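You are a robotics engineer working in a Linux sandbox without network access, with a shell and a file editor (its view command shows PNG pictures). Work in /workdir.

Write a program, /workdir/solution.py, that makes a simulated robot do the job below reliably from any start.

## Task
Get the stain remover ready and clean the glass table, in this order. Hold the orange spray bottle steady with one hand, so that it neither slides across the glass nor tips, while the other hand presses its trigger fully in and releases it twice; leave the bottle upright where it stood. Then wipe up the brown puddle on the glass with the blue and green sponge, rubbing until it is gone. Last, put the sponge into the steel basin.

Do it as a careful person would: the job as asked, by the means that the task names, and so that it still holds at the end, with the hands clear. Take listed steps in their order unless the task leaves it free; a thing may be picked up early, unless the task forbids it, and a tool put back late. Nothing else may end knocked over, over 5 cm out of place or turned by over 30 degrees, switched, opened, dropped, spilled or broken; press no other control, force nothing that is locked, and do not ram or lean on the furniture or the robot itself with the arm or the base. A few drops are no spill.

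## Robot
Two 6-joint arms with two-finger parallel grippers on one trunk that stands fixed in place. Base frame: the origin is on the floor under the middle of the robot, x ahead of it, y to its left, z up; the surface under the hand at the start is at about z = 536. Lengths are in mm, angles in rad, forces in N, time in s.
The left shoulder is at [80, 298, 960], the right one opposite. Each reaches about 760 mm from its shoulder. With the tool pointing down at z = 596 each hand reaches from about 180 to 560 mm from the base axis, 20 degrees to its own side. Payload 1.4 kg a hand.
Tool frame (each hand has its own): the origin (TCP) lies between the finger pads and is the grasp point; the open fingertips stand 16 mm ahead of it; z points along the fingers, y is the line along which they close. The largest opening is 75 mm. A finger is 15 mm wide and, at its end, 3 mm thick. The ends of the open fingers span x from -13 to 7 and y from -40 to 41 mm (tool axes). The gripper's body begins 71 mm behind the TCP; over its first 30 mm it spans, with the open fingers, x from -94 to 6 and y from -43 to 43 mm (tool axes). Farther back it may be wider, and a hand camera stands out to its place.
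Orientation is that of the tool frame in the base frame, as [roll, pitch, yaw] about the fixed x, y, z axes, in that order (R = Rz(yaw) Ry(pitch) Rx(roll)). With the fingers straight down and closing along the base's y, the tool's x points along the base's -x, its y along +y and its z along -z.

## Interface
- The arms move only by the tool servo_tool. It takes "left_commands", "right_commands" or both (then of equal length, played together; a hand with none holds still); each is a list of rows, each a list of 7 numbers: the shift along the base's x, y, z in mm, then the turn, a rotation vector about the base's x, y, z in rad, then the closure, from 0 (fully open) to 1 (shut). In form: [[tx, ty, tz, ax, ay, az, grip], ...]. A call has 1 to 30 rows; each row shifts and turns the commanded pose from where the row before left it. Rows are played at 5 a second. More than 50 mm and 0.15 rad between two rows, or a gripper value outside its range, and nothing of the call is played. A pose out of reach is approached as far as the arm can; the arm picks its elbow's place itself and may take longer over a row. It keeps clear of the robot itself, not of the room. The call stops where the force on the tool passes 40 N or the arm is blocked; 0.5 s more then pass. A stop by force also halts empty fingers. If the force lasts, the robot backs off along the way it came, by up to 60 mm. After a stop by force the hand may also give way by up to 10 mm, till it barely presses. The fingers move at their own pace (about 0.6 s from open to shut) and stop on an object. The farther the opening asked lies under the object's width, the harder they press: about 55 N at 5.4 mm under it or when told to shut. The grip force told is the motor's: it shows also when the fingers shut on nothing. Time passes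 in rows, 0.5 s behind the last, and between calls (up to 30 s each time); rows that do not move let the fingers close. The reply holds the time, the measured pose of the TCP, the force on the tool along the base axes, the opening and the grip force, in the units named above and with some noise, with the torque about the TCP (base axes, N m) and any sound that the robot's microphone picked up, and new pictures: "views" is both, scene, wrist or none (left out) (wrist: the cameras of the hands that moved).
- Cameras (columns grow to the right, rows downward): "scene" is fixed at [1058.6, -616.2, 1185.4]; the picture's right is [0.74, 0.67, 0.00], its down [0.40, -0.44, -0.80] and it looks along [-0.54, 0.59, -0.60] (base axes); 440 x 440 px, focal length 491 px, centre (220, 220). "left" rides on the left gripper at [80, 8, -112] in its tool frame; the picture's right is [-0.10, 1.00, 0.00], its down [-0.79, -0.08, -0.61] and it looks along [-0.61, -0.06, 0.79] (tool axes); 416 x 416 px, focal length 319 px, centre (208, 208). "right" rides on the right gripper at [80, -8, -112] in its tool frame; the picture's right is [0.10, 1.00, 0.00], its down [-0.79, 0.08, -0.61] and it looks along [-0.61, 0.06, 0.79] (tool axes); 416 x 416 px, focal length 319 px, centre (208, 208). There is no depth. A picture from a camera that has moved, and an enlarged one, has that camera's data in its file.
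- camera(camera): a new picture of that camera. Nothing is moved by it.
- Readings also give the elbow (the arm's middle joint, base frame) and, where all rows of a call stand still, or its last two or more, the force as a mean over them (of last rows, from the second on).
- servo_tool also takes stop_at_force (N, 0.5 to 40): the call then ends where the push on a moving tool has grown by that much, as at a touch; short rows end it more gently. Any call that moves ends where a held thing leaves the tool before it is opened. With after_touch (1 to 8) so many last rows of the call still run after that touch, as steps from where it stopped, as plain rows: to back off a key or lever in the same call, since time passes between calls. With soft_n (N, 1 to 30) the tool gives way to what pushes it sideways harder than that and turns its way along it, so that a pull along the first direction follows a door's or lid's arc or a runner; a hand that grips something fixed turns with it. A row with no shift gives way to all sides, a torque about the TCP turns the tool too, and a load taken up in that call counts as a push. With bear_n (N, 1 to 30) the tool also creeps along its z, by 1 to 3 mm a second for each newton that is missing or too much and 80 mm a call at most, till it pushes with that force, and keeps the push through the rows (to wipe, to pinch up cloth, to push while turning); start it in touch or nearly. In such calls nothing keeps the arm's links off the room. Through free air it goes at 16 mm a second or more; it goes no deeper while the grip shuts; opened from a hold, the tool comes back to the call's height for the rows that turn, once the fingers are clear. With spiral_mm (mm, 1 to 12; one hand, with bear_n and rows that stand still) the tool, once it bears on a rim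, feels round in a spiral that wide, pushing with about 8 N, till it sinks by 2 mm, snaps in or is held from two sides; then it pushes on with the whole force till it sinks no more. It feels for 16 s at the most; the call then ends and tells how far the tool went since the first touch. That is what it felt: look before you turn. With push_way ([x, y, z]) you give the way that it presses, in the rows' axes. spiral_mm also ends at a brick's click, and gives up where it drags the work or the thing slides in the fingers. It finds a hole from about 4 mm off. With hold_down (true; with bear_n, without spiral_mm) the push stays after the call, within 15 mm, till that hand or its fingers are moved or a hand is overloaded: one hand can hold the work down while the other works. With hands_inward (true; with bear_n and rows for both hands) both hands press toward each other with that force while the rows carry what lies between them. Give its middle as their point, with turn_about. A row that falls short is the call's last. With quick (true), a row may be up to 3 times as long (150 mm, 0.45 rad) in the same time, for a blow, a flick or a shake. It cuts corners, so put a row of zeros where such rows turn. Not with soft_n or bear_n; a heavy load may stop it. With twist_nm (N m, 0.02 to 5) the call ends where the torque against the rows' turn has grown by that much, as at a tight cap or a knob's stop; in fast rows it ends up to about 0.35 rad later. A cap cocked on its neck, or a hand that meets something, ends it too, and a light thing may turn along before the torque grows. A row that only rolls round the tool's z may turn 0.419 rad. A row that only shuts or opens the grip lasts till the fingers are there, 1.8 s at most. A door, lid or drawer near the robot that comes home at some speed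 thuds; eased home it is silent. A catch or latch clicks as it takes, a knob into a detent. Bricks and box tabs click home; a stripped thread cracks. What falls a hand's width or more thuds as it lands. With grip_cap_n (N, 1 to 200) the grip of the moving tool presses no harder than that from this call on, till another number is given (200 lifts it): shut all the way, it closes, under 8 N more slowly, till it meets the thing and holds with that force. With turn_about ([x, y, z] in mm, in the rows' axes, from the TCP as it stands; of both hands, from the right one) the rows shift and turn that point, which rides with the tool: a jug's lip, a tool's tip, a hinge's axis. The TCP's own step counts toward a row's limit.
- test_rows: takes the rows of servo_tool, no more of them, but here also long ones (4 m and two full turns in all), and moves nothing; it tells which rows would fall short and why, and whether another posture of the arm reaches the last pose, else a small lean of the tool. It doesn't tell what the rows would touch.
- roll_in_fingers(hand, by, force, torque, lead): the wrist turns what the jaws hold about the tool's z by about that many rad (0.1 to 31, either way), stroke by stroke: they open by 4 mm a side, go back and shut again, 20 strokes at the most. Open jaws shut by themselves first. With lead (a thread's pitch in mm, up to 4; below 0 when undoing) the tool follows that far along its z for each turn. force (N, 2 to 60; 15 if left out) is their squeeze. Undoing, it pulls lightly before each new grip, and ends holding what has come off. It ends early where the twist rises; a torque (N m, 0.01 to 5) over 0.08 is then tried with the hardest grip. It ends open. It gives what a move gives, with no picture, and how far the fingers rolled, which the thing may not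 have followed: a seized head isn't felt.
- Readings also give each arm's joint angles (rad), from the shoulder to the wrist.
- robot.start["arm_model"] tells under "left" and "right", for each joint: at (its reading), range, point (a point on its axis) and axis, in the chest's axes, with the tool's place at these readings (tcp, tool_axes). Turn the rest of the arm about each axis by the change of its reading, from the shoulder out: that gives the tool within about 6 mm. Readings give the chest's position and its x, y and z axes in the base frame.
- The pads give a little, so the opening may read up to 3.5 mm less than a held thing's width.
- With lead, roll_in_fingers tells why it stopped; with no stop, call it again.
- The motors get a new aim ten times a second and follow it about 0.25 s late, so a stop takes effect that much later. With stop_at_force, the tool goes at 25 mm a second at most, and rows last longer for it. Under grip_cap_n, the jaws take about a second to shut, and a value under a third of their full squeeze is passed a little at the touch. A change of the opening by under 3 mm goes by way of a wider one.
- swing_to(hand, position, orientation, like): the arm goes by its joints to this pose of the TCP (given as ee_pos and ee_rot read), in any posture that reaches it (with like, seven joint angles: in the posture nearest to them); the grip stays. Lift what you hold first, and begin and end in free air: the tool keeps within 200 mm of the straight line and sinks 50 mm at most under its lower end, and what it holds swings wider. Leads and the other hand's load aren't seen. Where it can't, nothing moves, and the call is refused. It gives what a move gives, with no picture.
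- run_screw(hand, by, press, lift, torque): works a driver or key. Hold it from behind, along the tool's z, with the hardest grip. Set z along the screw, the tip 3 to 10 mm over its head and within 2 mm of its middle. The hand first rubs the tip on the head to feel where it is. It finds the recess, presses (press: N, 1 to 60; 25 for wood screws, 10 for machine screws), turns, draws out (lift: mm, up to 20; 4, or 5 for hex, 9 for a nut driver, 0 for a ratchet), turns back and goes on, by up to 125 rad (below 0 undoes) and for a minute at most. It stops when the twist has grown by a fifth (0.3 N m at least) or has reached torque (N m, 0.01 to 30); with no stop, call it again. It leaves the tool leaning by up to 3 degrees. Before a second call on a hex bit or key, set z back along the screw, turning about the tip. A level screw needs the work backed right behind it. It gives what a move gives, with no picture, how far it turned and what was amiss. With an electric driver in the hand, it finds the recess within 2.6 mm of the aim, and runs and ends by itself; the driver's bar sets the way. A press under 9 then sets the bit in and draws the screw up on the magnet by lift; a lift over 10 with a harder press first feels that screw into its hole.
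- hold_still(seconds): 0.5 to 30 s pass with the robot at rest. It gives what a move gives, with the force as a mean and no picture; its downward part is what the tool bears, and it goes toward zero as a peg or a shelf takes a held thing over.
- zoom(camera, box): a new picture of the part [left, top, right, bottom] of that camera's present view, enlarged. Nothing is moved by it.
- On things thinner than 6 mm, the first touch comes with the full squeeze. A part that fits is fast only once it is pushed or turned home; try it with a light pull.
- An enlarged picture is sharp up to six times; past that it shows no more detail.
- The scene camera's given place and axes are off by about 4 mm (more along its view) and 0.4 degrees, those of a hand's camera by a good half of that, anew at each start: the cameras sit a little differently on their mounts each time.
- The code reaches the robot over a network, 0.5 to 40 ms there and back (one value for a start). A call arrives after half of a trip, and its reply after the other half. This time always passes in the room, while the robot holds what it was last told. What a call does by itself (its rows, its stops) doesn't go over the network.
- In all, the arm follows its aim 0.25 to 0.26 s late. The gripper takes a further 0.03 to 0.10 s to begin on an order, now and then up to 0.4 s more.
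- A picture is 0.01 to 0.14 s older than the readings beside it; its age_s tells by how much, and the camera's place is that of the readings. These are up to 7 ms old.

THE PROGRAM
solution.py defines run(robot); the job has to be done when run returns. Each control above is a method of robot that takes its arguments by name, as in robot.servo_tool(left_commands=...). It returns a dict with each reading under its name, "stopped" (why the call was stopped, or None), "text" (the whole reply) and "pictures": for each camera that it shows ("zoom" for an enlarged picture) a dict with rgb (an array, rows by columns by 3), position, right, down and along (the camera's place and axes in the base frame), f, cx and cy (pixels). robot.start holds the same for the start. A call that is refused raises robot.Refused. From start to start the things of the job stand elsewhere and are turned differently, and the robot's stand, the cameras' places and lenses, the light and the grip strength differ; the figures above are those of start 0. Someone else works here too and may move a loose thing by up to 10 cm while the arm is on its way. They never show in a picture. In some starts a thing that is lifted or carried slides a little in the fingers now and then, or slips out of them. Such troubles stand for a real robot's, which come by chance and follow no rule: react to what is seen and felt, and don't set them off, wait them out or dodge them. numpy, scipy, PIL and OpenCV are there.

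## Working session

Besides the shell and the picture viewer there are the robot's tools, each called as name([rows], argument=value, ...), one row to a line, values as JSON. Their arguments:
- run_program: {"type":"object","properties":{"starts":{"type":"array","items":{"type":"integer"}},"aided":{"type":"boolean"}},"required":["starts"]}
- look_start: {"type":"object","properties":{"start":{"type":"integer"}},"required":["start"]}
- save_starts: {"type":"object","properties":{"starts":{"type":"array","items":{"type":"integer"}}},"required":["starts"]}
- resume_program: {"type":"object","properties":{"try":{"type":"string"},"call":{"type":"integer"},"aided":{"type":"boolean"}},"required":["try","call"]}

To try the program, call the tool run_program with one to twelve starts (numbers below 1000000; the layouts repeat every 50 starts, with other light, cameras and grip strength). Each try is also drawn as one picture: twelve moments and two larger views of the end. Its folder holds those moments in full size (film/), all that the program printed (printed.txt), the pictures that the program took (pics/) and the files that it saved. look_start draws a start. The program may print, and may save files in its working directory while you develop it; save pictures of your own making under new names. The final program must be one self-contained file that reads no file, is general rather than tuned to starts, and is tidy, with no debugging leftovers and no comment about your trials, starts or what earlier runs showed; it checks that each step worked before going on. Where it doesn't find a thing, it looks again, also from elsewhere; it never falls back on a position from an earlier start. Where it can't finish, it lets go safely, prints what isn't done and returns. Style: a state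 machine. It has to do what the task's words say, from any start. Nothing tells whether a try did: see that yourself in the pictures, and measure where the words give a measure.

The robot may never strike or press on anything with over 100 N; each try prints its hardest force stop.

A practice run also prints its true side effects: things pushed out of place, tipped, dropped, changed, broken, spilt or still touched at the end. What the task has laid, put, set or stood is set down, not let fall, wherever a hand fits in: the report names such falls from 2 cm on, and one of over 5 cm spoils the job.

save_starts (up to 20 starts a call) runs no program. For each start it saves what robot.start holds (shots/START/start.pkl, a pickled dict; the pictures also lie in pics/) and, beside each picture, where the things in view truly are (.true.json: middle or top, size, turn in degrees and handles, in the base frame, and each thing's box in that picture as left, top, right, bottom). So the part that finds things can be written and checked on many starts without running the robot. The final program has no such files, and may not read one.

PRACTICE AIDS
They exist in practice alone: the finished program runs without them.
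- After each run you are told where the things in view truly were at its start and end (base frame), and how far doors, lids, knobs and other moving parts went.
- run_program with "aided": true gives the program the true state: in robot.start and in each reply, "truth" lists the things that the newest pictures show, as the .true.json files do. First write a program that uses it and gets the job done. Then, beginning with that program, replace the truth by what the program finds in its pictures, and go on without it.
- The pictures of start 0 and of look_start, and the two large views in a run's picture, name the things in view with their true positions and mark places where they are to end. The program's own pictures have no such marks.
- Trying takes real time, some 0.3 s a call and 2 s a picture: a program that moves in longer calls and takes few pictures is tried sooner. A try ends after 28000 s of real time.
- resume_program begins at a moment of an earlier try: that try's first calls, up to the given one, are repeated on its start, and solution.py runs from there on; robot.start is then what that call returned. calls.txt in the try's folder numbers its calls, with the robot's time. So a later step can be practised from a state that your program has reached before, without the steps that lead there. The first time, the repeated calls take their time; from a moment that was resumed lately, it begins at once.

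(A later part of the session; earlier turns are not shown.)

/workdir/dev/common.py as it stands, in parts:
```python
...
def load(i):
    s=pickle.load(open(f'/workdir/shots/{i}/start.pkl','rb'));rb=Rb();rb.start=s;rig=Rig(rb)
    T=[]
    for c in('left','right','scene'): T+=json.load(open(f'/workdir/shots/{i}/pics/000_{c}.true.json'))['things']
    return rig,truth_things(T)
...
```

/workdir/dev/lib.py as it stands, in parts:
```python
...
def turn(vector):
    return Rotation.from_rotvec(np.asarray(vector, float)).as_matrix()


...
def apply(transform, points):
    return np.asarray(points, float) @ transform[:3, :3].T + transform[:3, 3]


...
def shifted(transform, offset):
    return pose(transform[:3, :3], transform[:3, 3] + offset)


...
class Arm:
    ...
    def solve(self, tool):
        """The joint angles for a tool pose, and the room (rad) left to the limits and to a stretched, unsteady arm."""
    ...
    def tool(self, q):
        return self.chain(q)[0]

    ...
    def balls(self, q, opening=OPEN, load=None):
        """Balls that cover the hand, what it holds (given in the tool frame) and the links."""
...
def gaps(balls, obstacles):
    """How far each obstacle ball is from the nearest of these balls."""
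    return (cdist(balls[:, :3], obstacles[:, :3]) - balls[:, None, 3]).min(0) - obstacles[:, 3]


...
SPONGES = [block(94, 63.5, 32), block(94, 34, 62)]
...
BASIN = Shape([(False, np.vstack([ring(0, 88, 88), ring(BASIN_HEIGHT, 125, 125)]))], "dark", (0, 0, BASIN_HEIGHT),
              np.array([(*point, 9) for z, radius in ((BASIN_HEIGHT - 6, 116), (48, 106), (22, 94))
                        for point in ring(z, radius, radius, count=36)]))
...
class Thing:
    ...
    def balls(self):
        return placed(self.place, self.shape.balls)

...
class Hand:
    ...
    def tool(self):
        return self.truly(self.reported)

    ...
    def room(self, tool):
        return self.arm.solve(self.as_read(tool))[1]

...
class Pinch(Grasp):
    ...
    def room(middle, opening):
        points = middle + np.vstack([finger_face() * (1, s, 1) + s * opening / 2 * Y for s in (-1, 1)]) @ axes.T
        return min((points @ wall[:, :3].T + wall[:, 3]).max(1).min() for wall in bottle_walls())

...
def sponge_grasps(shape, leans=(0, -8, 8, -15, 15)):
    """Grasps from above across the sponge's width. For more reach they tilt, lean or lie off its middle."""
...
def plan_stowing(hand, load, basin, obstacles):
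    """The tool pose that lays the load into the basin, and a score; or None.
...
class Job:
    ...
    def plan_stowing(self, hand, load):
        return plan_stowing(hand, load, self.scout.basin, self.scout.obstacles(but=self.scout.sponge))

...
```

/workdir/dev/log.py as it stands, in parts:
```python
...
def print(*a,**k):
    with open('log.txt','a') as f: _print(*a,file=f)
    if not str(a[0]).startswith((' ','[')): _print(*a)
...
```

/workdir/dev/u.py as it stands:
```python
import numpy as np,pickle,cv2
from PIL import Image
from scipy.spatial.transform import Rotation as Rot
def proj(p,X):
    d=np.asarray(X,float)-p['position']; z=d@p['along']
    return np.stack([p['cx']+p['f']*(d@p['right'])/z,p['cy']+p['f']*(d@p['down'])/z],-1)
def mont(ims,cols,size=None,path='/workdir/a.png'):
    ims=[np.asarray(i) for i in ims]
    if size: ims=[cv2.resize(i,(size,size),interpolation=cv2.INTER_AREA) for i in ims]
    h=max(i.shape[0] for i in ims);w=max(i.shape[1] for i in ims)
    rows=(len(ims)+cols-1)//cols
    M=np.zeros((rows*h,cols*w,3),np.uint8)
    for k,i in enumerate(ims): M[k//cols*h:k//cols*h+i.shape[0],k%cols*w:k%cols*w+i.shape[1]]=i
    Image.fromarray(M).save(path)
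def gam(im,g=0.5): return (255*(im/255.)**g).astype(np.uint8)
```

```bash
cd /workdir; for s in 406 421 171; do echo == $s; grep -v " fit \| rim " runs/068_start$s/log.txt | cut -c1-190 | sed -n '/ pump/,$p'; done
```

```text
== 406
[51] t=59 pump
     trigger 49.6 23.5 61.9 51.5 None None
     trigger 75.1 0.1 61.9 51.5 None None
     [55] see left orange [0.95] c0.92 d[-1.5 -0.6 -0.1] r[-0.1  0.1  0. ] rel[ 17.   -5.3 152.8] sh[ -7.4 -14.6  -5.5] tw[-2.9 -1.   1.1]
     [62] see left orange [0.93] c0.92 d[0.8 0.1 0.4] r[ 0.1  0.1 -0.2] rel[ 15.8  -6.4 153.4] sh[ -7.4 -14.6  -5.5] tw[-2.9 -1.   1.1]
[62] t=70 pump
     trigger 51.1 27.6 61.9 51.5 None None
     trigger 75.1 0.1 61.9 51.5 None None
[65] t=76 release
     [72] see right orange [0.97, 0.97] c0.93 d[ 0.7 -0.8  0.3] r[-0.6  0.  -0.7] rel[ 48.7  -0.1 244.5] sh[ -3.9 -20.5  -2.3] tw[-1.3 -0.6  0. ]
[77] t=98 find_puddle
    stains 6740 [406.1 141.9 536. ]
[79] t=98 pick
     [84] see left blue-green [0.97, 0.97] c0.94 d[ -6.4 -11.5  -5.5] r[-4.1  1.4 -2.3] rel[-75.2  -1.9 118. ] sh[ -7.4 -14.6  -5.5] tw[-2.9 -1.   1.1]
     home left [-6.   0.  22.4] z [0.5, 0.0, -0.87]  room0.47 gap482
     [87] see left blue-green [0.97, 0.97] c0.93 d[-0.6  2.1 -1.1] r[ 0.6 -0.1  0.2] rel[-36.3  -2.7  71.8] sh[ -1.5 -12.7  -5. ] tw[ 1.2 -2.5  3.4]
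     [90] see left blue-green [0.95] c0.91 d[ 0.2 -0.2 -0.2] r[ 0.  -0.2  0. ] rel[-24.2   0.2  52.1] sh[ -1.5 -12.7  -5. ] tw[ 1.2 -2.5  3.4]
     [95] see left blue-green [0.91] c0.87 d[-1.3 -1.  -1.6] r[ 0.1 -0.2  0.1] rel[-4.1 -0.4 25.3] sh[ -1.5 -12.7  -5. ] tw[ 1.2 -2.5  3.4]
     miss [-3.1 -0.4 -1.6] [-0.1  0.  -0.1]
   ! call 97 stopped in row 2 (left hand): the held thing left the tool; the commanded pose is now the measured one
    left 37.6 7.7 shift[ -1.5 -12.7  -2. ] twist[ 0.6 -2.1  3.4]
[99] t=122 wipe
     wipe plan 1685 covered 1.0 rows 88
    left 37.8 7.4 shift[ -1.5 -12.7  -2. ] twist[ 0.6 -2.1  3.4]
[110] t=152 hand_over
     set down at [425.  40. 552.] tip 0 gap 217
[121] t=178 inspect
    stains 0 
[122] t=178 pick
     [127] see right blue-green [0.95, 0.95] c0.89 d[-2.3 -4.2 -4.7] r[-2.4  0.9  0.4] rel[-66.2  -5.3 112.8] sh[ -3.9 -20.5  -2.3] tw[-1.3 -0.6  0. ]
     home right [ 9.   0.  22.4] z [0.5, 0.0, -0.87]  room0.48 gap247
     [130] see right blue-green [0.96, 0.96] c0.91 d[-0.4  0.7  0.1] r[0.3 0.  0.3] rel[-19.4  -1.4  70.6] sh[ -3.6 -20.1  -0.4] tw[ 1.  -1.5 -0.4]
     [134] see right blue-green [0.96] c0.92 d[0.3 0.5 0.5] r[ 0.2 -0.1 -0.1] rel[-9.8  0.8 51. ] sh[ -3.6 -20.1  -0.4] tw[ 1.  -1.5 -0.4]
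     [139] see right blue-green [0.96] c0.91 d[ 0.7 -1.3 -0.7] r[ 0.2 -0.1 -0.2] rel[ 8.5  0.9 22.4] sh[ -3.6 -20.1  -0.4] tw[ 1.  -1.5 -0.4]
     miss [ 0.5  0.9 -0.3] [-0.1  0.3  0.2]
    right 38.1 8.6 shift[ -3.6 -20.1  -0.4] twist[ 0.4 -1.4 -0.4]
[142] t=202 stow
     set down at [ 714.9 -259.3  588.5] tip 35 gap 14
[154] t=222 verify
The job is done.
== 421
[55] t=59 pump
     trigger 57.9 23.8 66.1 55.4 None None
     trigger 75.0 0.2 66.1 55.4 None None
     [60] see left orange [0.64] c0.56 d[-2.6  1.6 -0.7] r[-0.1 -0.   0.2] rel[ 16.8   2.9 170.2] sh[-12.8   3.5  -3.2] tw[-0.2 -3.2 -0.9]
     [65] see left orange [0.66] c0.59 d[ 0.6  0.3 -0.1] r[ 0.  -0.   0.2] rel[ 13.6   2.3 168.9] sh[-12.8   3.5  -3.2] tw[-0.2 -3.2 -0.9]
[65] t=70 pump
     trigger 57.9 24.6 66.1 55.4 None None
     trigger 74.6 0.1 66.1 55.4 None None
[69] t=78 release
     [76] see right orange [0.81, 0.8] c0.80 d[-3.6  5.1  0.4] r[-0.2 -0.4  1.2] rel[  7.6   1.2 268.8] sh[-11.4  11.2  -2. ] tw[ 0.7 -7.9 -0.1]
[80] t=94 find_puddle
    stains 6916 [400.5  87.6 536. ]
[82] t=94 pick
     [87] see left blue-green [0.93, 0.93] c0.88 d[-2.9 -2.  -2.9] r[-1.  -1.1 -0.1] rel[-98.6  20.4 105.4] sh[-12.8   3.5  -3.2] tw[-0.2 -3.2 -0.9]
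     home left [-6.3  0.3 31.5] z [0.64, -0.2, -0.74]  room0.25 gap429
     [90] see left blue-green [0.87, 0.87] c0.86 d[ 0.6  1.7 -1.4] r[-0.4 -0.3  0.2] rel[-44.3   9.9  74.5] sh[-8.1  3.7 -0.2] tw[ 0.8 -2.2 -0.7]
     [92] see left blue-green [0.87] c0.86 d[-0.9 -0.4 -0.9] r[-0.2  0.2 -0. ] rel[-27.2   7.1  59.3] sh[-8.1  3.7 -0.2] tw[ 0.8 -2.2 -0.7]
     [94] see left blue-green [0.9] c0.87 d[-0.5 -0.2 -0.5] r[-0.3  0.1  0.2] rel[-5.5  0.3 32.4] sh[-8.1  3.7 -0.2] tw[ 0.8 -2.2 -0.7]
     miss [-1.2 -0.2 -0.1] [ 0.7 -0.3 -0.2]
   ! call 96 stopped in row 2 (left hand): the held thing left the tool; the commanded pose is now the measured one
   ! call 98 stopped in row 3 (left hand): the held thing left the tool; the commanded pose is now the measured one
    left 37.0 4.6 shift[-8.1  3.7  2.5] twist[ 1.7 -2.2 -0.8]
[99] t=115 wipe
     wipe plan 1729 covered 1.0 rows 88
   ! call 110 stopped in row 3 (left hand): the held thing left the tool; the commanded pose is now the measured one
    left 37.2 4.5 shift[-8.1  3.7  2.5] twist[ 1.7 -2.2 -0.8]
[111] t=145 hand_over
     set down at [500. -10. 552.] tip 0 gap 85
[123] t=169 inspect
    stains 0 
[124] t=169 pick
     [130] see right blue-green [0.96, 0.96] c0.92 d[  0.1 -10.7  -7.8] r[-2.2  0.9  0.3] rel[-74.   12.1 136.4] sh[-11.4  11.2  -2. ] tw[ 0.7 -7.9 -0.1]
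     home right [-6.   0.  22.4] z [0.5, 0.0, -0.87]  room0.14 gap285
     [133] see right blue-green [0.97, 0.97] c0.94 d[ 1.  -0.1 -3.7] r[ 0.1 -0.3 -0.1] rel[-36.4   0.3  68. ] sh[-13.3  17.7   5.4] tw[ 2.8 -8.8 -0.5]
     [139] see right blue-green [0.97] c0.94 d[-0.9  0.6 -1. ] r[ 0.1 -0.   0.1] rel[-22.2   0.3  52.2] sh[-13.3  17.7   5.4] tw[ 2.8 -8.8 -0.5]
     [143] see right blue-green [0.96] c0.92 d[ 1.   1.1 -2.3] r[ 0.   0.2 -0.2] rel[-6.7 -1.4 25.4] sh[-13.3  17.7   5.4] tw[ 2.8 -8.8 -0.5]
     [147] see right blue-green [0.95] c0.91 d[ 0.5  1.1 -0.3] r[0.  0.1 0.1] rel[-5.5 -0.2 23.7] sh[-13.3  17.7   5.4] tw[ 2.8 -8.8 -0.5]
     miss [-1.1 -0.2 -1. ] [-0.1 -0.2  0.1]
    right 38.5 7.6 shift[-13.3  17.7  12.6] twist[ 2.5 -8.7 -0.5]
[150] t=199 stow
     set down at [ 650.  -208.5  566.4] tip 15 gap 13
[162] t=218 verify
The job is done.
== 171
[59] t=62 pump
     trigger 59.3 25.2 66.1 55.4 None None
     trigger 74.8 0.0 66.1 55.4 None None
     [64] see left orange [0.76] c0.64 d[ 0.3  1.6 -0.1] r[0.4 0.1 0.1] rel[ 15.7   2.8 170.2] sh[-14.   -5.3  -1.2] tw[ 3.9 -3.5 -1. ]
     [68] see left orange [0.8] c0.63 d[ 0.1 -0.  -0.1] r[ 0.7 -0.1 -0. ] rel[ 14.6   2.9 170.1] sh[-14.   -5.3  -1.2] tw[ 3.9 -3.5 -1. ]
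[68] t=73 pump
     trigger 59.4 24.2 66.1 55.4 None None
     trigger 74.4 0.0 66.1 55.4 None None
[72] t=81 release
     [79] see right orange [0.88, 0.87] c0.86 d[ 0.3  2.5 -0. ] r[-0.2 -0.5  0.8] rel[  4.8   0.2 266. ] sh[-12.2   2.9  -2.9] tw[ 0.4 -7.8 -0. ]
[83] t=97 find_puddle
    stains 7000 [397.7  79.  536. ]
[85] t=97 pick
     [90] see left blue-green [0.93, 0.93] c0.89 d[-1.6 -0.1  4.3] r[ 2.2 -1.  -0.8] rel[-96.2  20.6 102.1] sh[-14.   -5.3  -1.2] tw[ 3.9 -3.5 -1. ]
     home left [-6.3  0.3 31.5] z [0.64, -0.2, -0.74]  room0.27 gap432
     [93] see left blue-green [0.9, 0.89] c0.86 d[ 2.2  1.4 -1.9] r[ 0.1 -0.3  0.3] rel[-44.1  12.7  75.7] sh[-10.   -2.8  -1.5] tw[ 1.7 -2.5 -0.2]
     [96] see left blue-green [0.87] c0.86 d[-0.9 -1.3 -1.2] r[-0.1  0.2  0. ] rel[-27.8   7.3  59.6] sh[-10.   -2.8  -1.5] tw[ 1.7 -2.5 -0.2]
     [98] see left blue-green [0.89] c0.86 d[-0.8 -1.8 -0.8] r[-0.2  0.3  0.1] rel[-4.8  0.8 32.6] sh[-10.   -2.8  -1.5] tw[ 1.7 -2.5 -0.2]
     miss [-1.9  0.2  0.1] [ 0.2 -0.4 -0.1]
   ! call 100 stopped in row 2 (left hand): the held thing left the tool; the commanded pose is now the measured one
   ! call 101 stopped in row 5 (left hand): the held thing left the tool; the commanded pose is now the measured one
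   ! call 102 stopped in row 2 (left hand): the held thing left the tool; the commanded pose is now the measured one
   ! call 103 stopped in row 1 (left hand): the held thing left the tool; the commanded pose is now the measured one
   ! call 104 stopped in row 1 (left hand): the held thing left the tool; the commanded pose is now the measured one
   ! call 105 stopped in row 1 (left hand): the held thing left the tool; the commanded pose is now the measured one
    left 37.6 4.6 shift[-10.   -2.8   2.5] twist[ 1.9 -2.6 -0.2]
[107] t=123 wipe
     wipe plan 1750 covered 1.0 rows 96
    left 37.6 4.6 shift[-10.   -2.8   2.5] twist[ 1.9 -2.6 -0.2]
[119] t=156 hand_over
     set down at [500. -10. 552.] tip 0 gap 91
[130] t=178 inspect
    stains 0 
[131] t=178 pick
     [136] see right blue-green [0.97, 0.97] c0.94 d[  0.  -11.1  -4.5] r[-2.   1.   0.5] rel[-75.3  16.  133.8] sh[-12.2   2.9  -2.9] tw[ 0.4 -7.8 -0. ]
     home right [-6.   0.  22.4] z [0.5, 0.0, -0.87]  room0.11 gap284
     [139] see right blue-green [0.98, 0.98] c0.96 d[-0.5 -1.4 -6.6] r[-0.2 -0.2 -0.1] rel[-35.2   1.3  71.8] sh[-14.2  10.5   1. ] tw[ 2.3 -8.8 -0.6]
     [145] see right blue-green [0.98] c0.96 d[ 0.1  1.9 -1. ] r[ 0.1 -0.2  0.1] rel[-23.8  -2.2  51.5] sh[-14.2  10.5   1. ] tw[ 2.3 -8.8 -0.6]
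     [147] see right blue-green [0.41] c0.68 d[ 0.6 -1.6 -2. ] r[0.  0.  0.5] rel[-6.   2.1 24.8] sh[-14.2  10.5   1. ] tw[ 2.3 -8.8 -0.6]
    left 74.6 0.0 shift[-10.   -2.8   2.5] twist[ 1.9 -2.6 -0.2]
Setback while picking up the sponge: the right hand does not see the blue-green thing where it was
[155] t=207 survey
[161] t=207 pick
     [166] see right blue-green [0.97, 0.97] c0.94 d[-0.1 -3.9  1.9] r[-1.2 -0.1 -1. ] rel[-80.   38.1 133.5] sh[-14.2  10.5   1. ] tw[ 2.3 -8.8 -0.6]
     home right [-26.    0.3  27.8] z [0.5, -0.12, -0.86]  room0.48 gap286
     [169] see right blue-green [0.98, 0.98] c0.95 d[-1.   0.3 -7. ] r[ 0.3 -0.2  0.6] rel[-54.9   4.8  78.1] sh[-14.1  10.4  -0.4] tw[ 3.6 -8.7  0.3]
     [174] see right blue-green [0.98] c0.95 d[-0.7  0.7 -2.1] r[-0.  -0.1  0.1] rel[-42.2   4.1  59.5] sh[-14.1  10.4  -0.4] tw[ 3.6 -8.7  0.3]
     [177] see right blue-green [0.97] c0.93 d[ 0.1 -0.9 -0.6] r[ 0.1 -0.  -0. ] rel[-24.8   1.9  28.9] sh[-14.1  10.4  -0.4] tw[ 3.6 -8.7  0.3]
     miss [-1.7  1.4 -0.6] [ 0.  0. -0.]
   ! call 179 stopped in row 2 (right hand): the held thing left the tool; the commanded pose is now the measured one
   ! call 180 stopped in row 4 (right hand): the held thing left the tool; the commanded pose is now the measured one
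   ! call 181 stopped in row 3 (right hand): the held thing left the tool; the commanded pose is now the measured one
   ! call 182 stopped in row 1 (right hand): the held thing left the tool; the commanded pose is now the measured one
   ! call 183 stopped in row 1 (right hand): the held thing left the tool; the commanded pose is now the measured one
    right 37.4 5.5 shift[-14.1  10.4   9.4] twist[ 3.1 -8.3  0.3]
[185] t=238 stow
     set down at [ 672.5 -215.1  569.8] tip 20 gap 12
[197] t=257 verify
The job is done.
```

```bash
cd /workdir; cat src/62_sponge.py
```

```text
# --------------------------------------------------------------------------- plans for the sponge

SPONGE_STANDOFF, LIFT, OVER_RIM = 45.0, 45.0, BASIN_HEIGHT + 35.0
SPONGE_LEEWAY = (7.0, 4.0, 3.5)


@dataclass
class Squeeze(Grasp):
    """A grasp on the sponge, and its load once that has settled between the pads; one kind gives one load."""

    load: Load
    kind: tuple


def sponge_grasps(shape, leans=(0, -8, 8, -15, 15)):
    """Grasps from above across the sponge's width. For more reach they tilt, lean or lie off its middle."""
    tips = np.array(list(itertools.product((-5, 7), (-40, 40), [16])))
    for flip, tilt, back, lean in itertools.product((1, -1), range(-40, 21, 10), (-15, 0, 20), leans):
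        upright = turn(np.radians(flip * tilt) * Y) @ tool_axes(-UP, -flip * X)
        axes = turn(np.radians(lean) * X) @ upright
        x, y, _ = axes @ (4, 0, -5) - flip * back * X
        z = shape.size[2] - 27 - (tips @ axes.T)[:, 2].min()
        yield Squeeze(pose(axes, (x, y, z)), -abs(tilt) / 12 - abs(lean) / 2 - abs(back) / 12,
                      Load(shape, pose(upright, (x, 0, z))), (tilt, back))


def held_width(shape):
    """The opening at which the fingers hold the soft sponge without crushing it."""
    return 0.585 * shape.size[1]


def zigzag(low, high):
    """Strokes to and fro along y, lane by lane, that take the sponge over this rectangle."""
    inset = min(15.0, (high[0] - low[0]) / 2)
    lanes = np.linspace(low[0] + inset, high[0] - inset, int((high[0] - low[0] - 2 * inset) / 30) + 2)
    stroke = np.linspace(low[1] - 15, high[1] + 15, int((high[1] - low[1] + 30) / 12) + 2)
    return np.array([(x, y, 0) for x in lanes for y in (*stroke, *stroke[::-1])])


def kept_clear(shifts, balls, obstacles, margin):
    """The shifts of these balls, each drawn toward the freest spot near them till it keeps the margin; or None."""
    contacts = (obstacles[None] - balls[:, None] * (1, 1, 1, -1)).reshape(-1, 4)
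    contacts = contacts[np.linalg.norm(contacts[:, :3], axis=1) - contacts[:, 3] < 180]

    def room(points):
        return (cdist(points, contacts[:, :3]) - contacts[:, 3]).min(1, initial=np.inf)

    spots = np.vstack([shifts, shifts.mean(0) + ring(0, 60, 60)])
    anchor = spots[room(spots).argmax()]
    steps = anchor + np.linspace(0, 1, 51)[:, None, None] * (shifts - anchor)
    free = np.logical_and.accumulate([room(step) > margin for step in steps]).sum(0)
    return steps[free - 1, np.arange(len(shifts))] if free.all() else None


def rubbing(shape, track, points):
    """How well the sponge rubs each point along this track in its own axes, from 0 to 1; its edge counts little."""
    inside = (shape.size / 2 - np.abs(points[:, None] - track[1:]))[..., :2].min(2)
    return np.minimum(ramp(inside, 6, 20) @ np.linalg.norm(np.diff(track, axis=0), axis=1) / 50, 1)


def plan_wipe(hand, load, points, obstacles, margin):
    """Tool poses that rub the sponge over these points, which of the points they cover, and a score; or None."""
    plans = []
    for yaw in np.radians(range(0, 360, 15)):
        frame = standing(*points.mean(0)[:2], yaw)
        tool = frame @ load.grasp
        if hand.room(tool) < 0.1:
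            continue
        q, local = hand.arm.solve(tool)[0], apply(np.linalg.inv(frame), points)
        balls = hand.arm.balls(q, held_width(load.shape), load.balls - [0, 0, 0, 14])
        shifts = kept_clear(zigzag(local.min(0), local.max(0)) @ frame[:3, :3].T, balls, obstacles, margin)
        if shifts is None:
            continue
        tools = [shifted(tool, shift) for shift in shifts]
        if all(hand.room(raised(tool, height)) > 0.03 for tool in tools[::3] for height in (-15, LIFT)):
            rubbed = rubbing(load.shape, shifts @ frame[:3, :3], local)
            plans.append((tools, rubbed > 0.5, 300 * rubbed.mean() - abs(q[5])))
    return max(plans, key=last, default=None)


def pressed_down(arm, tools, depth):
    """The aims that bear on the table along these tool poses. Strokes away from the shoulder dig in, so they ease."""
    for before, tool in itertools.pairwise(tools):
        outward = (before - tool)[:3, 3] @ arm.inward(tool) / max(distance(before, tool), 1)
        yield raised(tool, np.interp(outward, (0.3, 0.9), (0, 11)) - depth)


def plan_stowing(hand, load, basin, obstacles):
    """The tool pose that lays the load into the basin, and a score; or None.

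    For more reach the load may touch down on one end, or else be let go just over the floor.
    """
    inward = hand.arm.inward(basin.place)
    facing = np.arctan2(inward[1], inward[0]) - heading(load.grasp)
    ways = []
    for yaw, tip in itertools.product((0, -0.2, 0.2), np.radians(range(-35, 21, 5))):
        axes = turn(tip * np.cross(inward, UP)) @ turn((facing + yaw) * UP)
        lowest = (np.vstack(load.shape.solids) @ axes.T)[:, 2].min()
        for offset, height in itertools.product(range(-12, 61, 12), (0, 10, 20)):
            place = pose(axes, offset * inward + (BASIN_FLOOR - lowest + height) * UP)
            if gaps(placed(place, load.shape.balls), BASIN.balls).min() > 0:
                fall = apply(place, load.shape.middle)[2] - load.shape.middle[2] - BASIN_FLOOR
                merit = -abs(offset) / 25 - fall / 8 - max(0, fall - 12) / 2 - height / 3
                ways.append(Grasp(place @ load.grasp, merit))
    options = [(basin.place @ way.grasp.tool, way.score + 0.2 * min(gaps(way.balls, basin.balls).min(), 30))
               for way in reachable(hand, ways, basin.place, 0, OPEN, obstacles, ample_room=0.13)]
    return max((option for option in options if hand.room(raised(option[0], OVER_RIM)) > 0.03),
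               key=last, default=None)


def pickings(hand, grasps, place, obstacles):
    return reachable(hand, grasps, place, SPONGE_STANDOFF, OPEN, obstacles, ample_room=0.18)


def plan_pick(hands, sponge, obstacles, plan_use):
    """The hand and grasp that best serve a use, which `plan_use(hand, load)` plans and scores; or None."""
    options = []
    for hand in hands:
        kinds = {}
        for option in pickings(hand, sponge_grasps(sponge.shape), sponge.place, obstacles):
            kinds.setdefault(option.grasp.kind, option)
        for option in kinds.values():
            use = plan_use(hand, option.grasp.load)
            if use:
                options.append((hand, option.grasp, option.score + last(use)))
    return max(options, key=last, default=None)


def plan_handover(giver, taker, takings, ground, keep_off, obstacles):
    """Places of the sponge, best first, at which the giver can set it down and the taker has one of its takings.

    They lie within the hull of the `ground` points and, if that can be done, away from the `keep_off` points.
    """
    walls = ConvexHull(ground[:, :2]).equations
    spots = level_grid(TABLE_Z, 25.0).reshape(-1, 3)
    spots = spots[(spots[:, :2] @ walls[:, :2].T + walls[:, 2]).max(1) < 0]
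    spots = spots[np.max([np.linalg.norm((spots - hand.arm.root)[:, :2], axis=1) for hand in (giver, taker)], 0) < 600]
    options = []
    for spot, yaw in itertools.product(spots, np.radians(range(0, 360, 20))):
        place = standing(*spot[:2], yaw)
        giving = reachable(giver, [Grasp(giver.load.grasp, 0)], place, LIFT, OPEN, obstacles)
        if giving and gaps(placed(place, giver.load.shape.balls), obstacles).min() > 30:
            taking = pickings(taker, takings, place, obstacles)
            if taking:
                apart = np.linalg.norm(keep_off - spot, axis=1).min()
                options.append((place, giving[0].score + taking[0].score + min(apart, 70) / 8))
    return [place for place, _ in sorted(options, key=last, reverse=True)]
```

```bash
cd /workdir; for d in runs/0[456]*_start*; do s=${d##*start}; l=$((s%50)); if [ -f $d/log.txt ]; then x=$(grep -A3 " stow$" $d/log.txt | grep "set down" | head -1); [ -n "$x" ] && echo "$l $d $x"; fi; done | sort -n | awk '$1==6||$1==0||$1==21||$1==14||$1==26||$0~/tip [23][0-9]/'; grep -E "^(14[3-9]|15[0-4]) " runs/068_start406/moves.txt | cut -c1-300
```

```text
144 right 24 sum [ 284.4 -308.3   96.1] [ 17.3 -29.8 -55.5] from [435.6  66.9 607. ] pos [719.7, -238.0, 706.8] rot [-3.127, 1.103, -3.058] q [0.099, 1.344, 0.0, 1.178, -0.483, 1.597, 0.007] F [-11.2, -2.2, 4.2] 38.1 8.1 
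148 right 10 sum [  -0.8    0.2 -100.7] [-0.2 -0.1  0.3] from [ 719.2 -241.2  701.7] pos [722.1, -238.6, 606.0] rot [-3.128, 1.106, -3.058] q [0.099, 1.723, 0.0, 0.815, -0.501, 1.597, 0.007] F [-12.3, -0.8, 7.8] 38.1 8.2 
149 right 3 sum [ -0.4   2.1 -13. ] [ 0.  -0.1  0.3] from [ 718.3 -241.1  600.1] pos [721.4, -238.1, 593.8] rot [-3.128, 1.108, -3.058] q [0.099, 1.778, 0.0, 0.747, -0.49, 1.597, 0.007] F [-12.9, -0.5, 8.9] 38.1 7.6 
150 right 1 sum [3.5 0.9 6.7] [ 0.1 -0.6  0. ] from [ 717.9 -239.   587.1] pos [721.5, -236.8, 594.3] rot [-3.128, 1.107, -3.056] q [0.101, 1.777, 0.0, 0.747, -0.487, 1.599, 0.007] F [-3.6, -0.1, 1.9] 38.1 8.1 
151 right 3 sum [0. 0. 0.] [0. 0. 0.] from [ 721.4 -238.1  593.8] pos [721.4, -237.2, 593.9] rot [-3.127, 1.103, -3.056] q [0.101, 1.777, 0.0, 0.744, -0.482, 1.599, 0.007] F [-4.8, -0.1, 2.3] 74.9 0.0 
152 right 12 sum [  1.4   1.  119. ] [-0.  -0.1  0.1] from [ 721.4 -238.1  593.8] pos [722.3, -236.2, 706.5] rot [-3.128, 1.108, -3.054] q [0.103, 1.356, 0.0, 1.161, -0.482, 1.599, 0.007] F [7.4, 0.2, -4.3] 74.9 0.0 
154 right 20 sum [-395.4  -93.3  188.5] [-1.7 63.4 -5.9] from [ 723.1 -237.   713. ] pos [330.7, -329.5, 900.1] rot [-3.14, 0.003, 3.141] q [-0.093, 0.211, 0.0, 1.915, 1.014, 1.573, -0.094] F [8.0, -0.2, 0.2] 74.9 0.0 
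```

View /workdir/runs/068_start406/film.png

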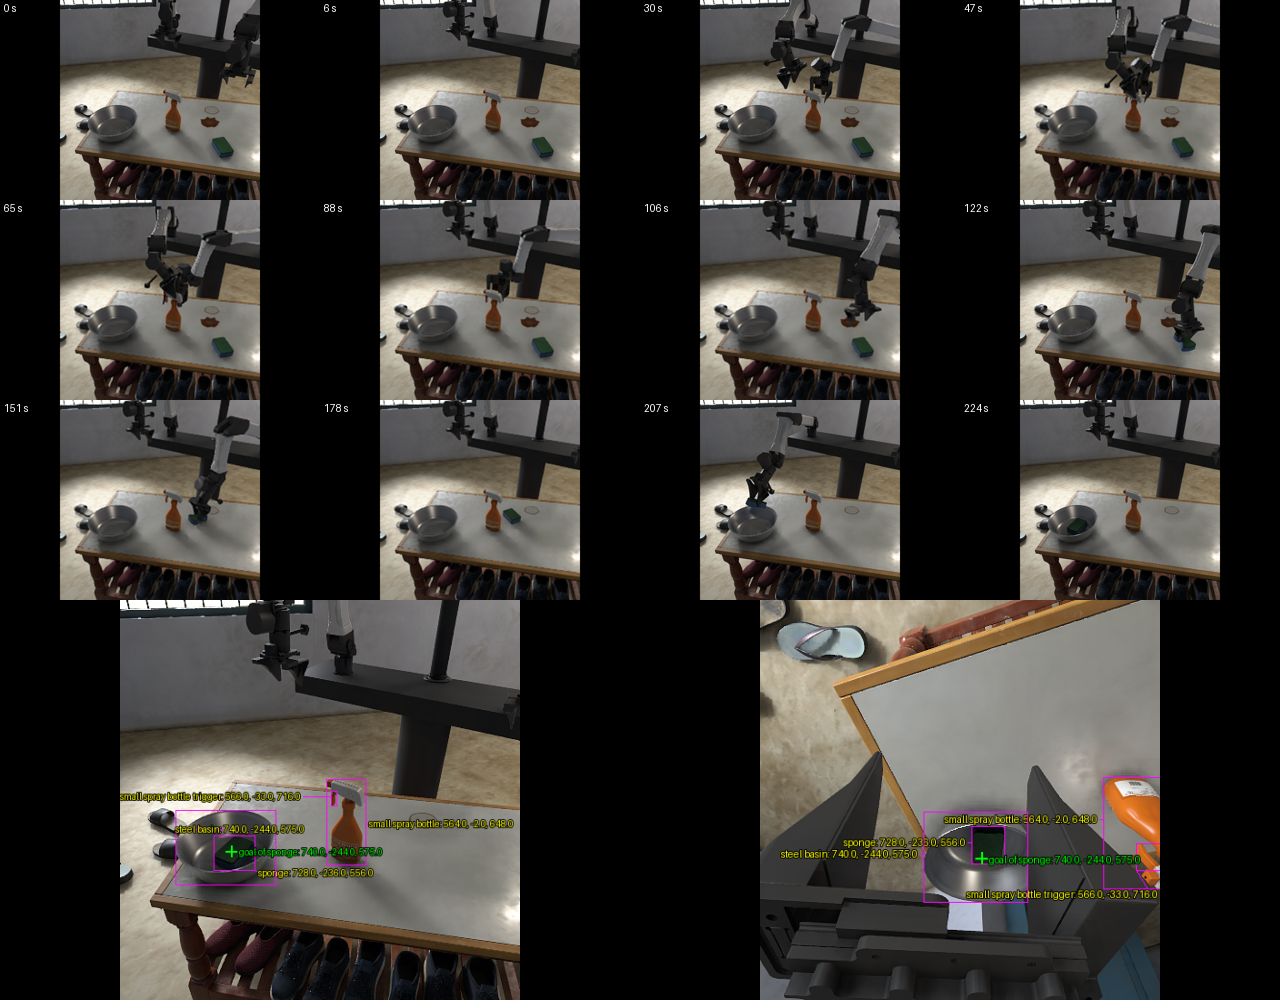

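```bash
cd /workdir; for d in runs/0[456]*_start*; do s=${d##*start}; l=$((s%50)); if [ -f $d/log.txt ]; then x=$(sed -n '/ stow$/,$p' $d/log.txt | grep "set down" | head -1); h=$(grep "home" $d/log.txt | tail -1); [ -n "$x" ] && echo "$l $d $x $h"; fi; done | sort -n | awk '$1==6||$0~/tip [23][0-9]/' | cut -c1-200; cat > dev/tstow.py <<'EOF'
from common import *
import sys
np.set_printoptions(precision=1)
rig,th=load(int(sys.argv[1]));h=rig.right
obs=np.vstack([th['bottle'].balls,th['basin'].balls])
for g in sponge_grasps(SPONGES[0],[0]):
    if g.tool[0,0]>0 or g.kind[0]>-20: continue
    p=plan_stowing(h,g.load,th['basin'],obs)
    if p:
        P=p[0]@np.linalg.inv(g.load.grasp)
        print(g.kind,round(g.merit,1),'score',round(p[1],1),'mid',apply(P,(0,0,16))-th['basin'].place[:3,3],'tip',round(np.degrees(np.arccos(min(1,P[2,2])))),'room',round(h.room(p[0]),2),'gap',round(gaps(h.arm.balls(h.arm.solve(p[0])[0]),th['basin'].balls).min()))
    else: print(g.kind,None)
EOF
cd dev; cat ../src/[0-9]* > lib.py; python3 tstow.py 6; python3 tstow.py 0
```

```text
0 runs/040_start0      set down at [ 698.7 -221.6  569.8] tip 20 gap 13      home right [-9.   0.  22.4] z [-0.5, 0.0, -0.87]  room0.46 gap281
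0 runs/045_start100      set down at [ 698.1 -222.4  575.9] tip 30 gap 11      home right [ 9.   0.  22.4] z [0.5, 0.0, -0.87]  room0.50 gap265
0 runs/050_start50      set down at [ 708.2 -210.7  575.9] tip 30 gap 12      home right [ 9.   0.  22.4] z [0.5, 0.0, -0.87]  room0.34 gap257
0 runs/068_start400      set down at [ 698.2 -212.7  575.9] tip 30 gap 12      home right [ 9.   0.  22.4] z [0.5, 0.0, -0.87]  room0.57 gap265
6 runs/044_start6      set down at [ 720.1 -247.6  575.9] tip 30 gap 13      home right [-9.   0.  22.4] z [-0.5, 0.0, -0.87]  room0.53 gap252
6 runs/045_start106      set down at [ 734.  -250.6  585.9] tip 30 gap 15      home right [-6.   0.  22.4] z [0.5, 0.0, -0.87]  room0.58 gap241
6 runs/068_start406      set down at [ 714.9 -259.3  588.5] tip 35 gap 14      home right [ 9.   0.  22.4] z [0.5, 0.0, -0.87]  room0.48 gap247
19 runs/049_start119      set down at [ 688.5 -292.3  569.8] tip 20 gap 11      home right [ 9.   0.  22.4] z [0.5, 0.0, -0.87]  room0.70 gap257
19 runs/057_start169      set down at [ 684.5 -280.9  569.8] tip 20 gap 14      home right [ 9.   0.  22.4] z [0.5, 0.0, -0.87]  room0.72 gap300
21 runs/058_start171      set down at [ 658.1 -217.1  575.9] tip 30 gap 16      home right [-5.5  0.5 27.8] z [0.34, -0.13, -0.93]  room0.27 gap284
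21 runs/068_start171      set down at [ 672.5 -215.1  569.8] tip 20 gap 12      home right [-26.    0.3  27.8] z [0.5, -0.12, -0.86]  room0.48 gap286
(-40, -15) -4.6 score -16.2 mid [-18.7  -1.5  46.9] tip 25 room 0.09 gap 13
(-40, 0) -3.3 score -21.9 mid [-6.7 -0.6 56.9] tip 25 room 0.12 gap 14
(-40, 20) None
(-30, -15) -3.8 score -13.3 mid [-19.9  -1.6  39.9] tip 30 room 0.04 gap 13
(-30, 0) -2.5 score -20.0 mid [-8.  -0.7 49.9] tip 30 room 0.06 gap 15
(-30, 20) None
(-20, -15) -2.9 score -15.4 mid [-33.1  -2.7  52.5] tip 35 room 0.15 gap 16
(-20, 0) -1.7 score -23.5 mid [-42.6  -3.5  56.9] tip 25 room 0.13 gap 13
(-20, 20) -3.3 score -33.1 mid [ 2.8  0.2 62.5] tip 35 room 0.05 gap 15
(-40, -15) -4.6 score -9.0 mid [-27.9  -3.6  40.4] tip 15 room 0.15 gap 13
(-40, 0) -3.3 score -14.8 mid [-14.7  -1.9  36.7] tip 10 room 0.04 gap 14
(-40, 20) -5.0 score -17.6 mid [ 7.8  1.  50.4] tip 15 room 0.13 gap 15
(-30, -15) -3.8 score -4.7 mid [-19.8  -2.5  39.9] tip 30 room 0.17 gap 13
(-30, 0) -2.5 score -13.1 mid [-7.9 -1.  49.9] tip 30 room 0.19 gap 14
(-30, 20) -4.2 score -21.4 mid [ 5.2  0.7 56.9] tip 25 room 0.16 gap 15
(-20, -15) -2.9 score -5.9 mid [-21.   -2.7  42.5] tip 35 room 0.13 gap 15
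(-20, 0) -1.7 score -9.2 mid [-9.1 -1.2 42.5] tip 35 room 0.1 gap 13
(-20, 20) -3.3 score -24.6 mid [ 2.8  0.4 62.5] tip 35 room 0.17 gap 15
```

```bash
cd /workdir; cat > dev/tstow2.py <<'EOF'
from common import *
import lib,sys
np.set_printoptions(precision=1)
for i in (6,0,21,19,5,7):
  rig,th=load(i);h=rig.right
  for tw in (0,-4,4):
    h.twist=turn(np.radians(tw)*Y);h.shift=np.array([-4.,-10,-tw])
    obs=np.vstack([th['bottle'].balls,th['basin'].balls]);o=[]
    for g in sponge_grasps(SPONGES[0],[0]):
        if g.tool[0,0]>0 or g.kind[0]>-10: continue
        p=plan_stowing(h,g.load,th['basin'],obs)
        if p: o.append((p[1]+g.merit,g,p))
    s,g,p=max(o,key=lambda x:x[0])
    P=p[0]@np.linalg.inv(g.load.grasp)
    print(i,tw,g.kind,'score',round(s,1),'mid',apply(P,(0,0,16))-th['basin'].place[:3,3],'tip',round(np.degrees(np.arccos(min(1,P[2,2])))),'room',round(h.room(p[0]),2),'gap',round(gaps(h.arm.balls(h.arm.solve(p[0])[0]),th['basin'].balls).min()))
EOF
cd dev; python3 tstow2.py; sed -i 's/basin.place, 0, OPEN, obstacles, ample_room=0.13)/basin.place, 0, OPEN, obstacles, least_gap=7, ample_room=0.13)/' lib.py; echo; python3 tstow2.py
```

```text
6 0 (-30, -15) score -20.4 mid [-21.1  -1.7  52.5] tip 35 room 0.12 gap 15
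6 -4 (-30, -15) score -25.3 mid [-21.1  -1.7  52.5] tip 35 room 0.07 gap 15
6 4 (-30, -15) score -16.1 mid [-19.9  -1.6  39.9] tip 30 room 0.05 gap 13
0 0 (-30, -15) score -9.9 mid [-19.8  -2.5  39.9] tip 30 room 0.12 gap 13
0 -4 (-30, -15) score -16.2 mid [-19.8  -2.5  39.9] tip 30 room 0.05 gap 13
0 4 (-20, -15) score -7.8 mid [-31.7  -4.1  39.9] tip 30 room 0.16 gap 14
21 0 (-30, 0) score 0.7 mid [-16.   -2.4  30.4] tip 15 room 0.29 gap 14
21 -4 (-30, 0) score -0.8 mid [-16.   -2.4  30.4] tip 15 room 0.18 gap 14
21 4 (-20, 0) score 1.7 mid [-16.   -2.4  30.4] tip 15 room 0.15 gap 22
19 0 (-30, -15) score -5.1 mid [-29.5  -0.8  33.8] tip 20 room 0.16 gap 13
19 -4 (-30, -15) score -7.8 mid [-20.   -0.5  39.9] tip 30 room 0.2 gap 13
19 4 (-30, 0) score -2.1 mid [-16.1  -0.4  30.4] tip 15 room 0.12 gap 14
5 0 (-30, 0) score 0.9 mid [-16.1  -1.5  30.4] tip 15 room 0.32 gap 14
5 -4 (-30, 0) score -0.4 mid [-16.1  -1.5  30.4] tip 15 room 0.21 gap 14
5 4 (-20, 0) score 2.1 mid [-16.1  -1.5  30.4] tip 15 room 0.17 gap 22
7 0 (-20, 0) score 3.3 mid [-16.1  -0.6  30.4] tip 15 room 0.26 gap 22
7 -4 (-30, 0) score 1.4 mid [-14.8  -0.6  26.7] tip 10 room 0.25 gap 17
7 4 (-20, 0) score 3.9 mid [-16.1  -0.6  30.4] tip 15 room 0.39 gap 22

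6 0 (-20, -15) score -17.4 mid [-33.1  -2.7  42.5] tip 35 room 0.07 gap 10
6 -4 (-30, -15) score -23.1 mid [-33.1  -2.7  52.5] tip 35 room 0.17 gap 7
6 4 (-20, -15) score -11.3 mid [-33.1  -2.7  42.5] tip 35 room 0.14 gap 10
0 0 (-30, -15) score -9.2 mid [-30.5  -3.9  36.9] tip 25 room 0.13 gap 9
0 -4 (-30, -15) score -12.3 mid [-21.   -2.7  42.5] tip 35 room 0.15 gap 9
0 4 (-40, -15) score -5.9 mid [-27.9  -3.6  30.4] tip 15 room 0.13 gap 10
21 0 (-30, 0) score 0.7 mid [-16.   -2.4  30.4] tip 15 room 0.29 gap 14
21 -4 (-30, 0) score -0.8 mid [-16.   -2.4  30.4] tip 15 room 0.18 gap 14
21 4 (-20, 0) score 1.7 mid [-16.   -2.4  30.4] tip 15 room 0.15 gap 22
19 0 (-30, 0) score -4.6 mid [-17.5  -0.5  33.8] tip 20 room 0.15 gap 10
19 -4 (-40, -15) score -6.5 mid [-28.1  -0.8  30.4] tip 15 room 0.12 gap 10
19 4 (-30, 0) score -2.1 mid [-16.1  -0.4  30.4] tip 15 room 0.12 gap 14
5 0 (-30, 0) score 0.9 mid [-16.1  -1.5  30.4] tip 15 room 0.32 gap 14
5 -4 (-30, 0) score -0.4 mid [-16.1  -1.5  30.4] tip 15 room 0.21 gap 14
5 4 (-20, 0) score 2.1 mid [-16.1  -1.5  30.4] tip 15 room 0.17 gap 22
7 0 (-20, 0) score 3.3 mid [-16.1  -0.6  30.4] tip 15 room 0.26 gap 22
7 -4 (-30, 0) score 1.4 mid [-14.8  -0.6  26.7] tip 10 room 0.25 gap 17
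7 4 (-20, 0) score 3.9 mid [-16.1  -0.6  30.4] tip 15 room 0.39 gap 22
```

```bash
cd /workdir/dev; cat ../src/[0-9]* > lib.py; cat > tstow3.py <<'EOF'
from common import *
import lib,sys
np.set_printoptions(precision=1)
D=[]
for i in range(30):
    try: rig,th=load(i)
    except Exception as e: continue
    D.append((round(np.linalg.norm((th['basin'].place[:3,3]-rig.right.arm.root)[:2])),round(np.linalg.norm(th['basin'].place[:2,3])),i,*th['basin'].place[:2,3].tolist(),round(rig.right.arm.root[2])))
print(sorted(D)[::-1][:10])
rig,th=load(6);h=rig.right
for dx in (10,20,30,40,60):
  basin=Thing(BASIN,shifted(th['basin'].place,dx*X))
  for tw in (0,-4,4):
    h.twist=turn(np.radians(tw)*Y);h.shift=np.array([-4.,-10,-tw])
    obs=np.vstack([th['bottle'].balls,basin.balls]);o=[]
    for g in sponge_grasps(SPONGES[0],[0]):
        if g.tool[0,0]>0 or g.kind[0]>-10: continue
        p=plan_stowing(h,g.load,basin,obs)
        if p: o.append((p[1]+g.merit,g,p))
    if not o: print(dx,tw,None);continue
    s,g,p=max(o,key=lambda x:x[0])
    P=p[0]@np.linalg.inv(g.load.grasp)
    print(dx,tw,g.kind,'score',round(s,1),'mid',apply(P,(0,0,16))-basin.place[:3,3],'tip',round(np.degrees(np.arccos(min(1,P[2,2])))),'room',round(h.room(p[0]),2),'gap',round(gaps(h.arm.balls(h.arm.solve(p[0])[0]),basin.balls).min()))
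EOF
python3 tstow3.py
```

```text
[(682, 779, 6, 740.0, -244.0, 960), (668, 754, 0, 723.0, -215.0, 960), (653, 767, 19, 713.0, -282.0, 960), (623, 707, 21, 676.0, -208.0, 960), (621, 720, 5, 678.0, -243.0, 960), (615, 737, 13, 675.0, -295.0, 960), (600, 712, 24, 659.0, -270.0, 960), (598, 714, 7, 658.0, -276.0, 960), (579, 666, 17, 632.0, -209.0, 960), (574, 668, 26, 629.0, -226.0, 960)]
10 0 (-20, -15) score -27.4 mid [-45.   -3.7  62.5] tip 35 room 0.16 gap 19
10 -4 (-30, -15) score -29.1 mid [-43.9  -3.6  59.9] tip 30 room 0.14 gap 12
10 4 (-20, -15) score -22.4 mid [-33.1  -2.7  52.5] tip 35 room 0.09 gap 16
20 0 (-30, -15) score -30.5 mid [-43.9  -3.5  59.9] tip 30 room 0.12 gap 12
20 -4 (-30, -15) score -37.4 mid [-43.9  -3.5  59.9] tip 30 room 0.04 gap 12
20 4 (-20, -15) score -27.6 mid [-45.   -3.6  62.5] tip 35 room 0.15 gap 19
30 0 None
30 -4 None
30 4 (-30, -15) score -33.5 mid [-43.9  -3.5  59.9] tip 30 room 0.08 gap 12
40 0 None
40 -4 None
40 4 None
60 0 None
60 -4 None
60 4 None
```

```bash
cd /workdir/dev; sed -i 's/np.radians(range(-35, 21, 5))/np.radians(range(-45, 21, 5))/; s/itertools.product(range(-12, 61, 12), (0, 10, 20))/itertools.product(range(-12, 73, 6), (0, 10, 20))/; s/basin.place, 0, OPEN, obstacles, ample_room=0.13)/basin.place, 0, OPEN, obstacles, least_gap=9, ample_room=0.13)/' lib.py; sed -i 's/for dx in (10,/for dx in (0,10,/' tstow3.py; time python3 tstow3.py
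```

```text
[(682, 779, 6, 740.0, -244.0, 960), (668, 754, 0, 723.0, -215.0, 960), (653, 767, 19, 713.0, -282.0, 960), (623, 707, 21, 676.0, -208.0, 960), (621, 720, 5, 678.0, -243.0, 960), (615, 737, 13, 675.0, -295.0, 960), (600, 712, 24, 659.0, -270.0, 960), (598, 714, 7, 658.0, -276.0, 960), (579, 666, 17, 632.0, -209.0, 960), (574, 668, 26, 629.0, -226.0, 960)]
0 0 (-20, -15) score -13.7 mid [-23.2  -1.9  46.8] tip 45 room 0.13 gap 10
0 -4 (-20, -15) score -18.5 mid [-23.2  -1.9  46.8] tip 45 room 0.08 gap 10
0 4 (-10, -15) score -11.1 mid [-29.2  -2.4  46.8] tip 45 room 0.14 gap 15
10 0 (-10, -15) score -22.1 mid [-41.2  -3.3  56.8] tip 45 room 0.12 gap 16
10 -4 (-20, -15) score -25.6 mid [-40.2  -3.3  54.8] tip 40 room 0.1 gap 10
10 4 (-10, -15) score -15.7 mid [-35.2  -2.9  46.8] tip 45 room 0.1 gap 11
20 0 (-20, -15) score -27.5 mid [-40.2  -3.2  54.8] tip 40 room 0.08 gap 10
20 -4 (-20, -15) score -31.2 mid [-47.2  -3.8  66.8] tip 45 room 0.2 gap 14
20 4 (-20, -15) score -22.7 mid [-40.2  -3.2  54.8] tip 40 room 0.14 gap 10
30 0 (-20, -15) score -31.7 mid [-47.2  -3.7  66.8] tip 45 room 0.16 gap 14
30 -4 (-20, -15) score -34.3 mid [-47.2  -3.7  66.8] tip 45 room 0.11 gap 14
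30 4 (-20, -15) score -29.8 mid [-46.1  -3.6  64.8] tip 40 room 0.14 gap 17
40 0 (-20, -15) score -37.6 mid [-47.2  -3.7  66.8] tip 45 room 0.07 gap 14
40 -4 None
40 4 (-20, -15) score -33.6 mid [-47.2  -3.7  66.8] tip 45 room 0.12 gap 14
60 0 None
60 -4 None
60 4 None
real	0m49.885s
user	0m49.927s
sys	0m0.148s
```

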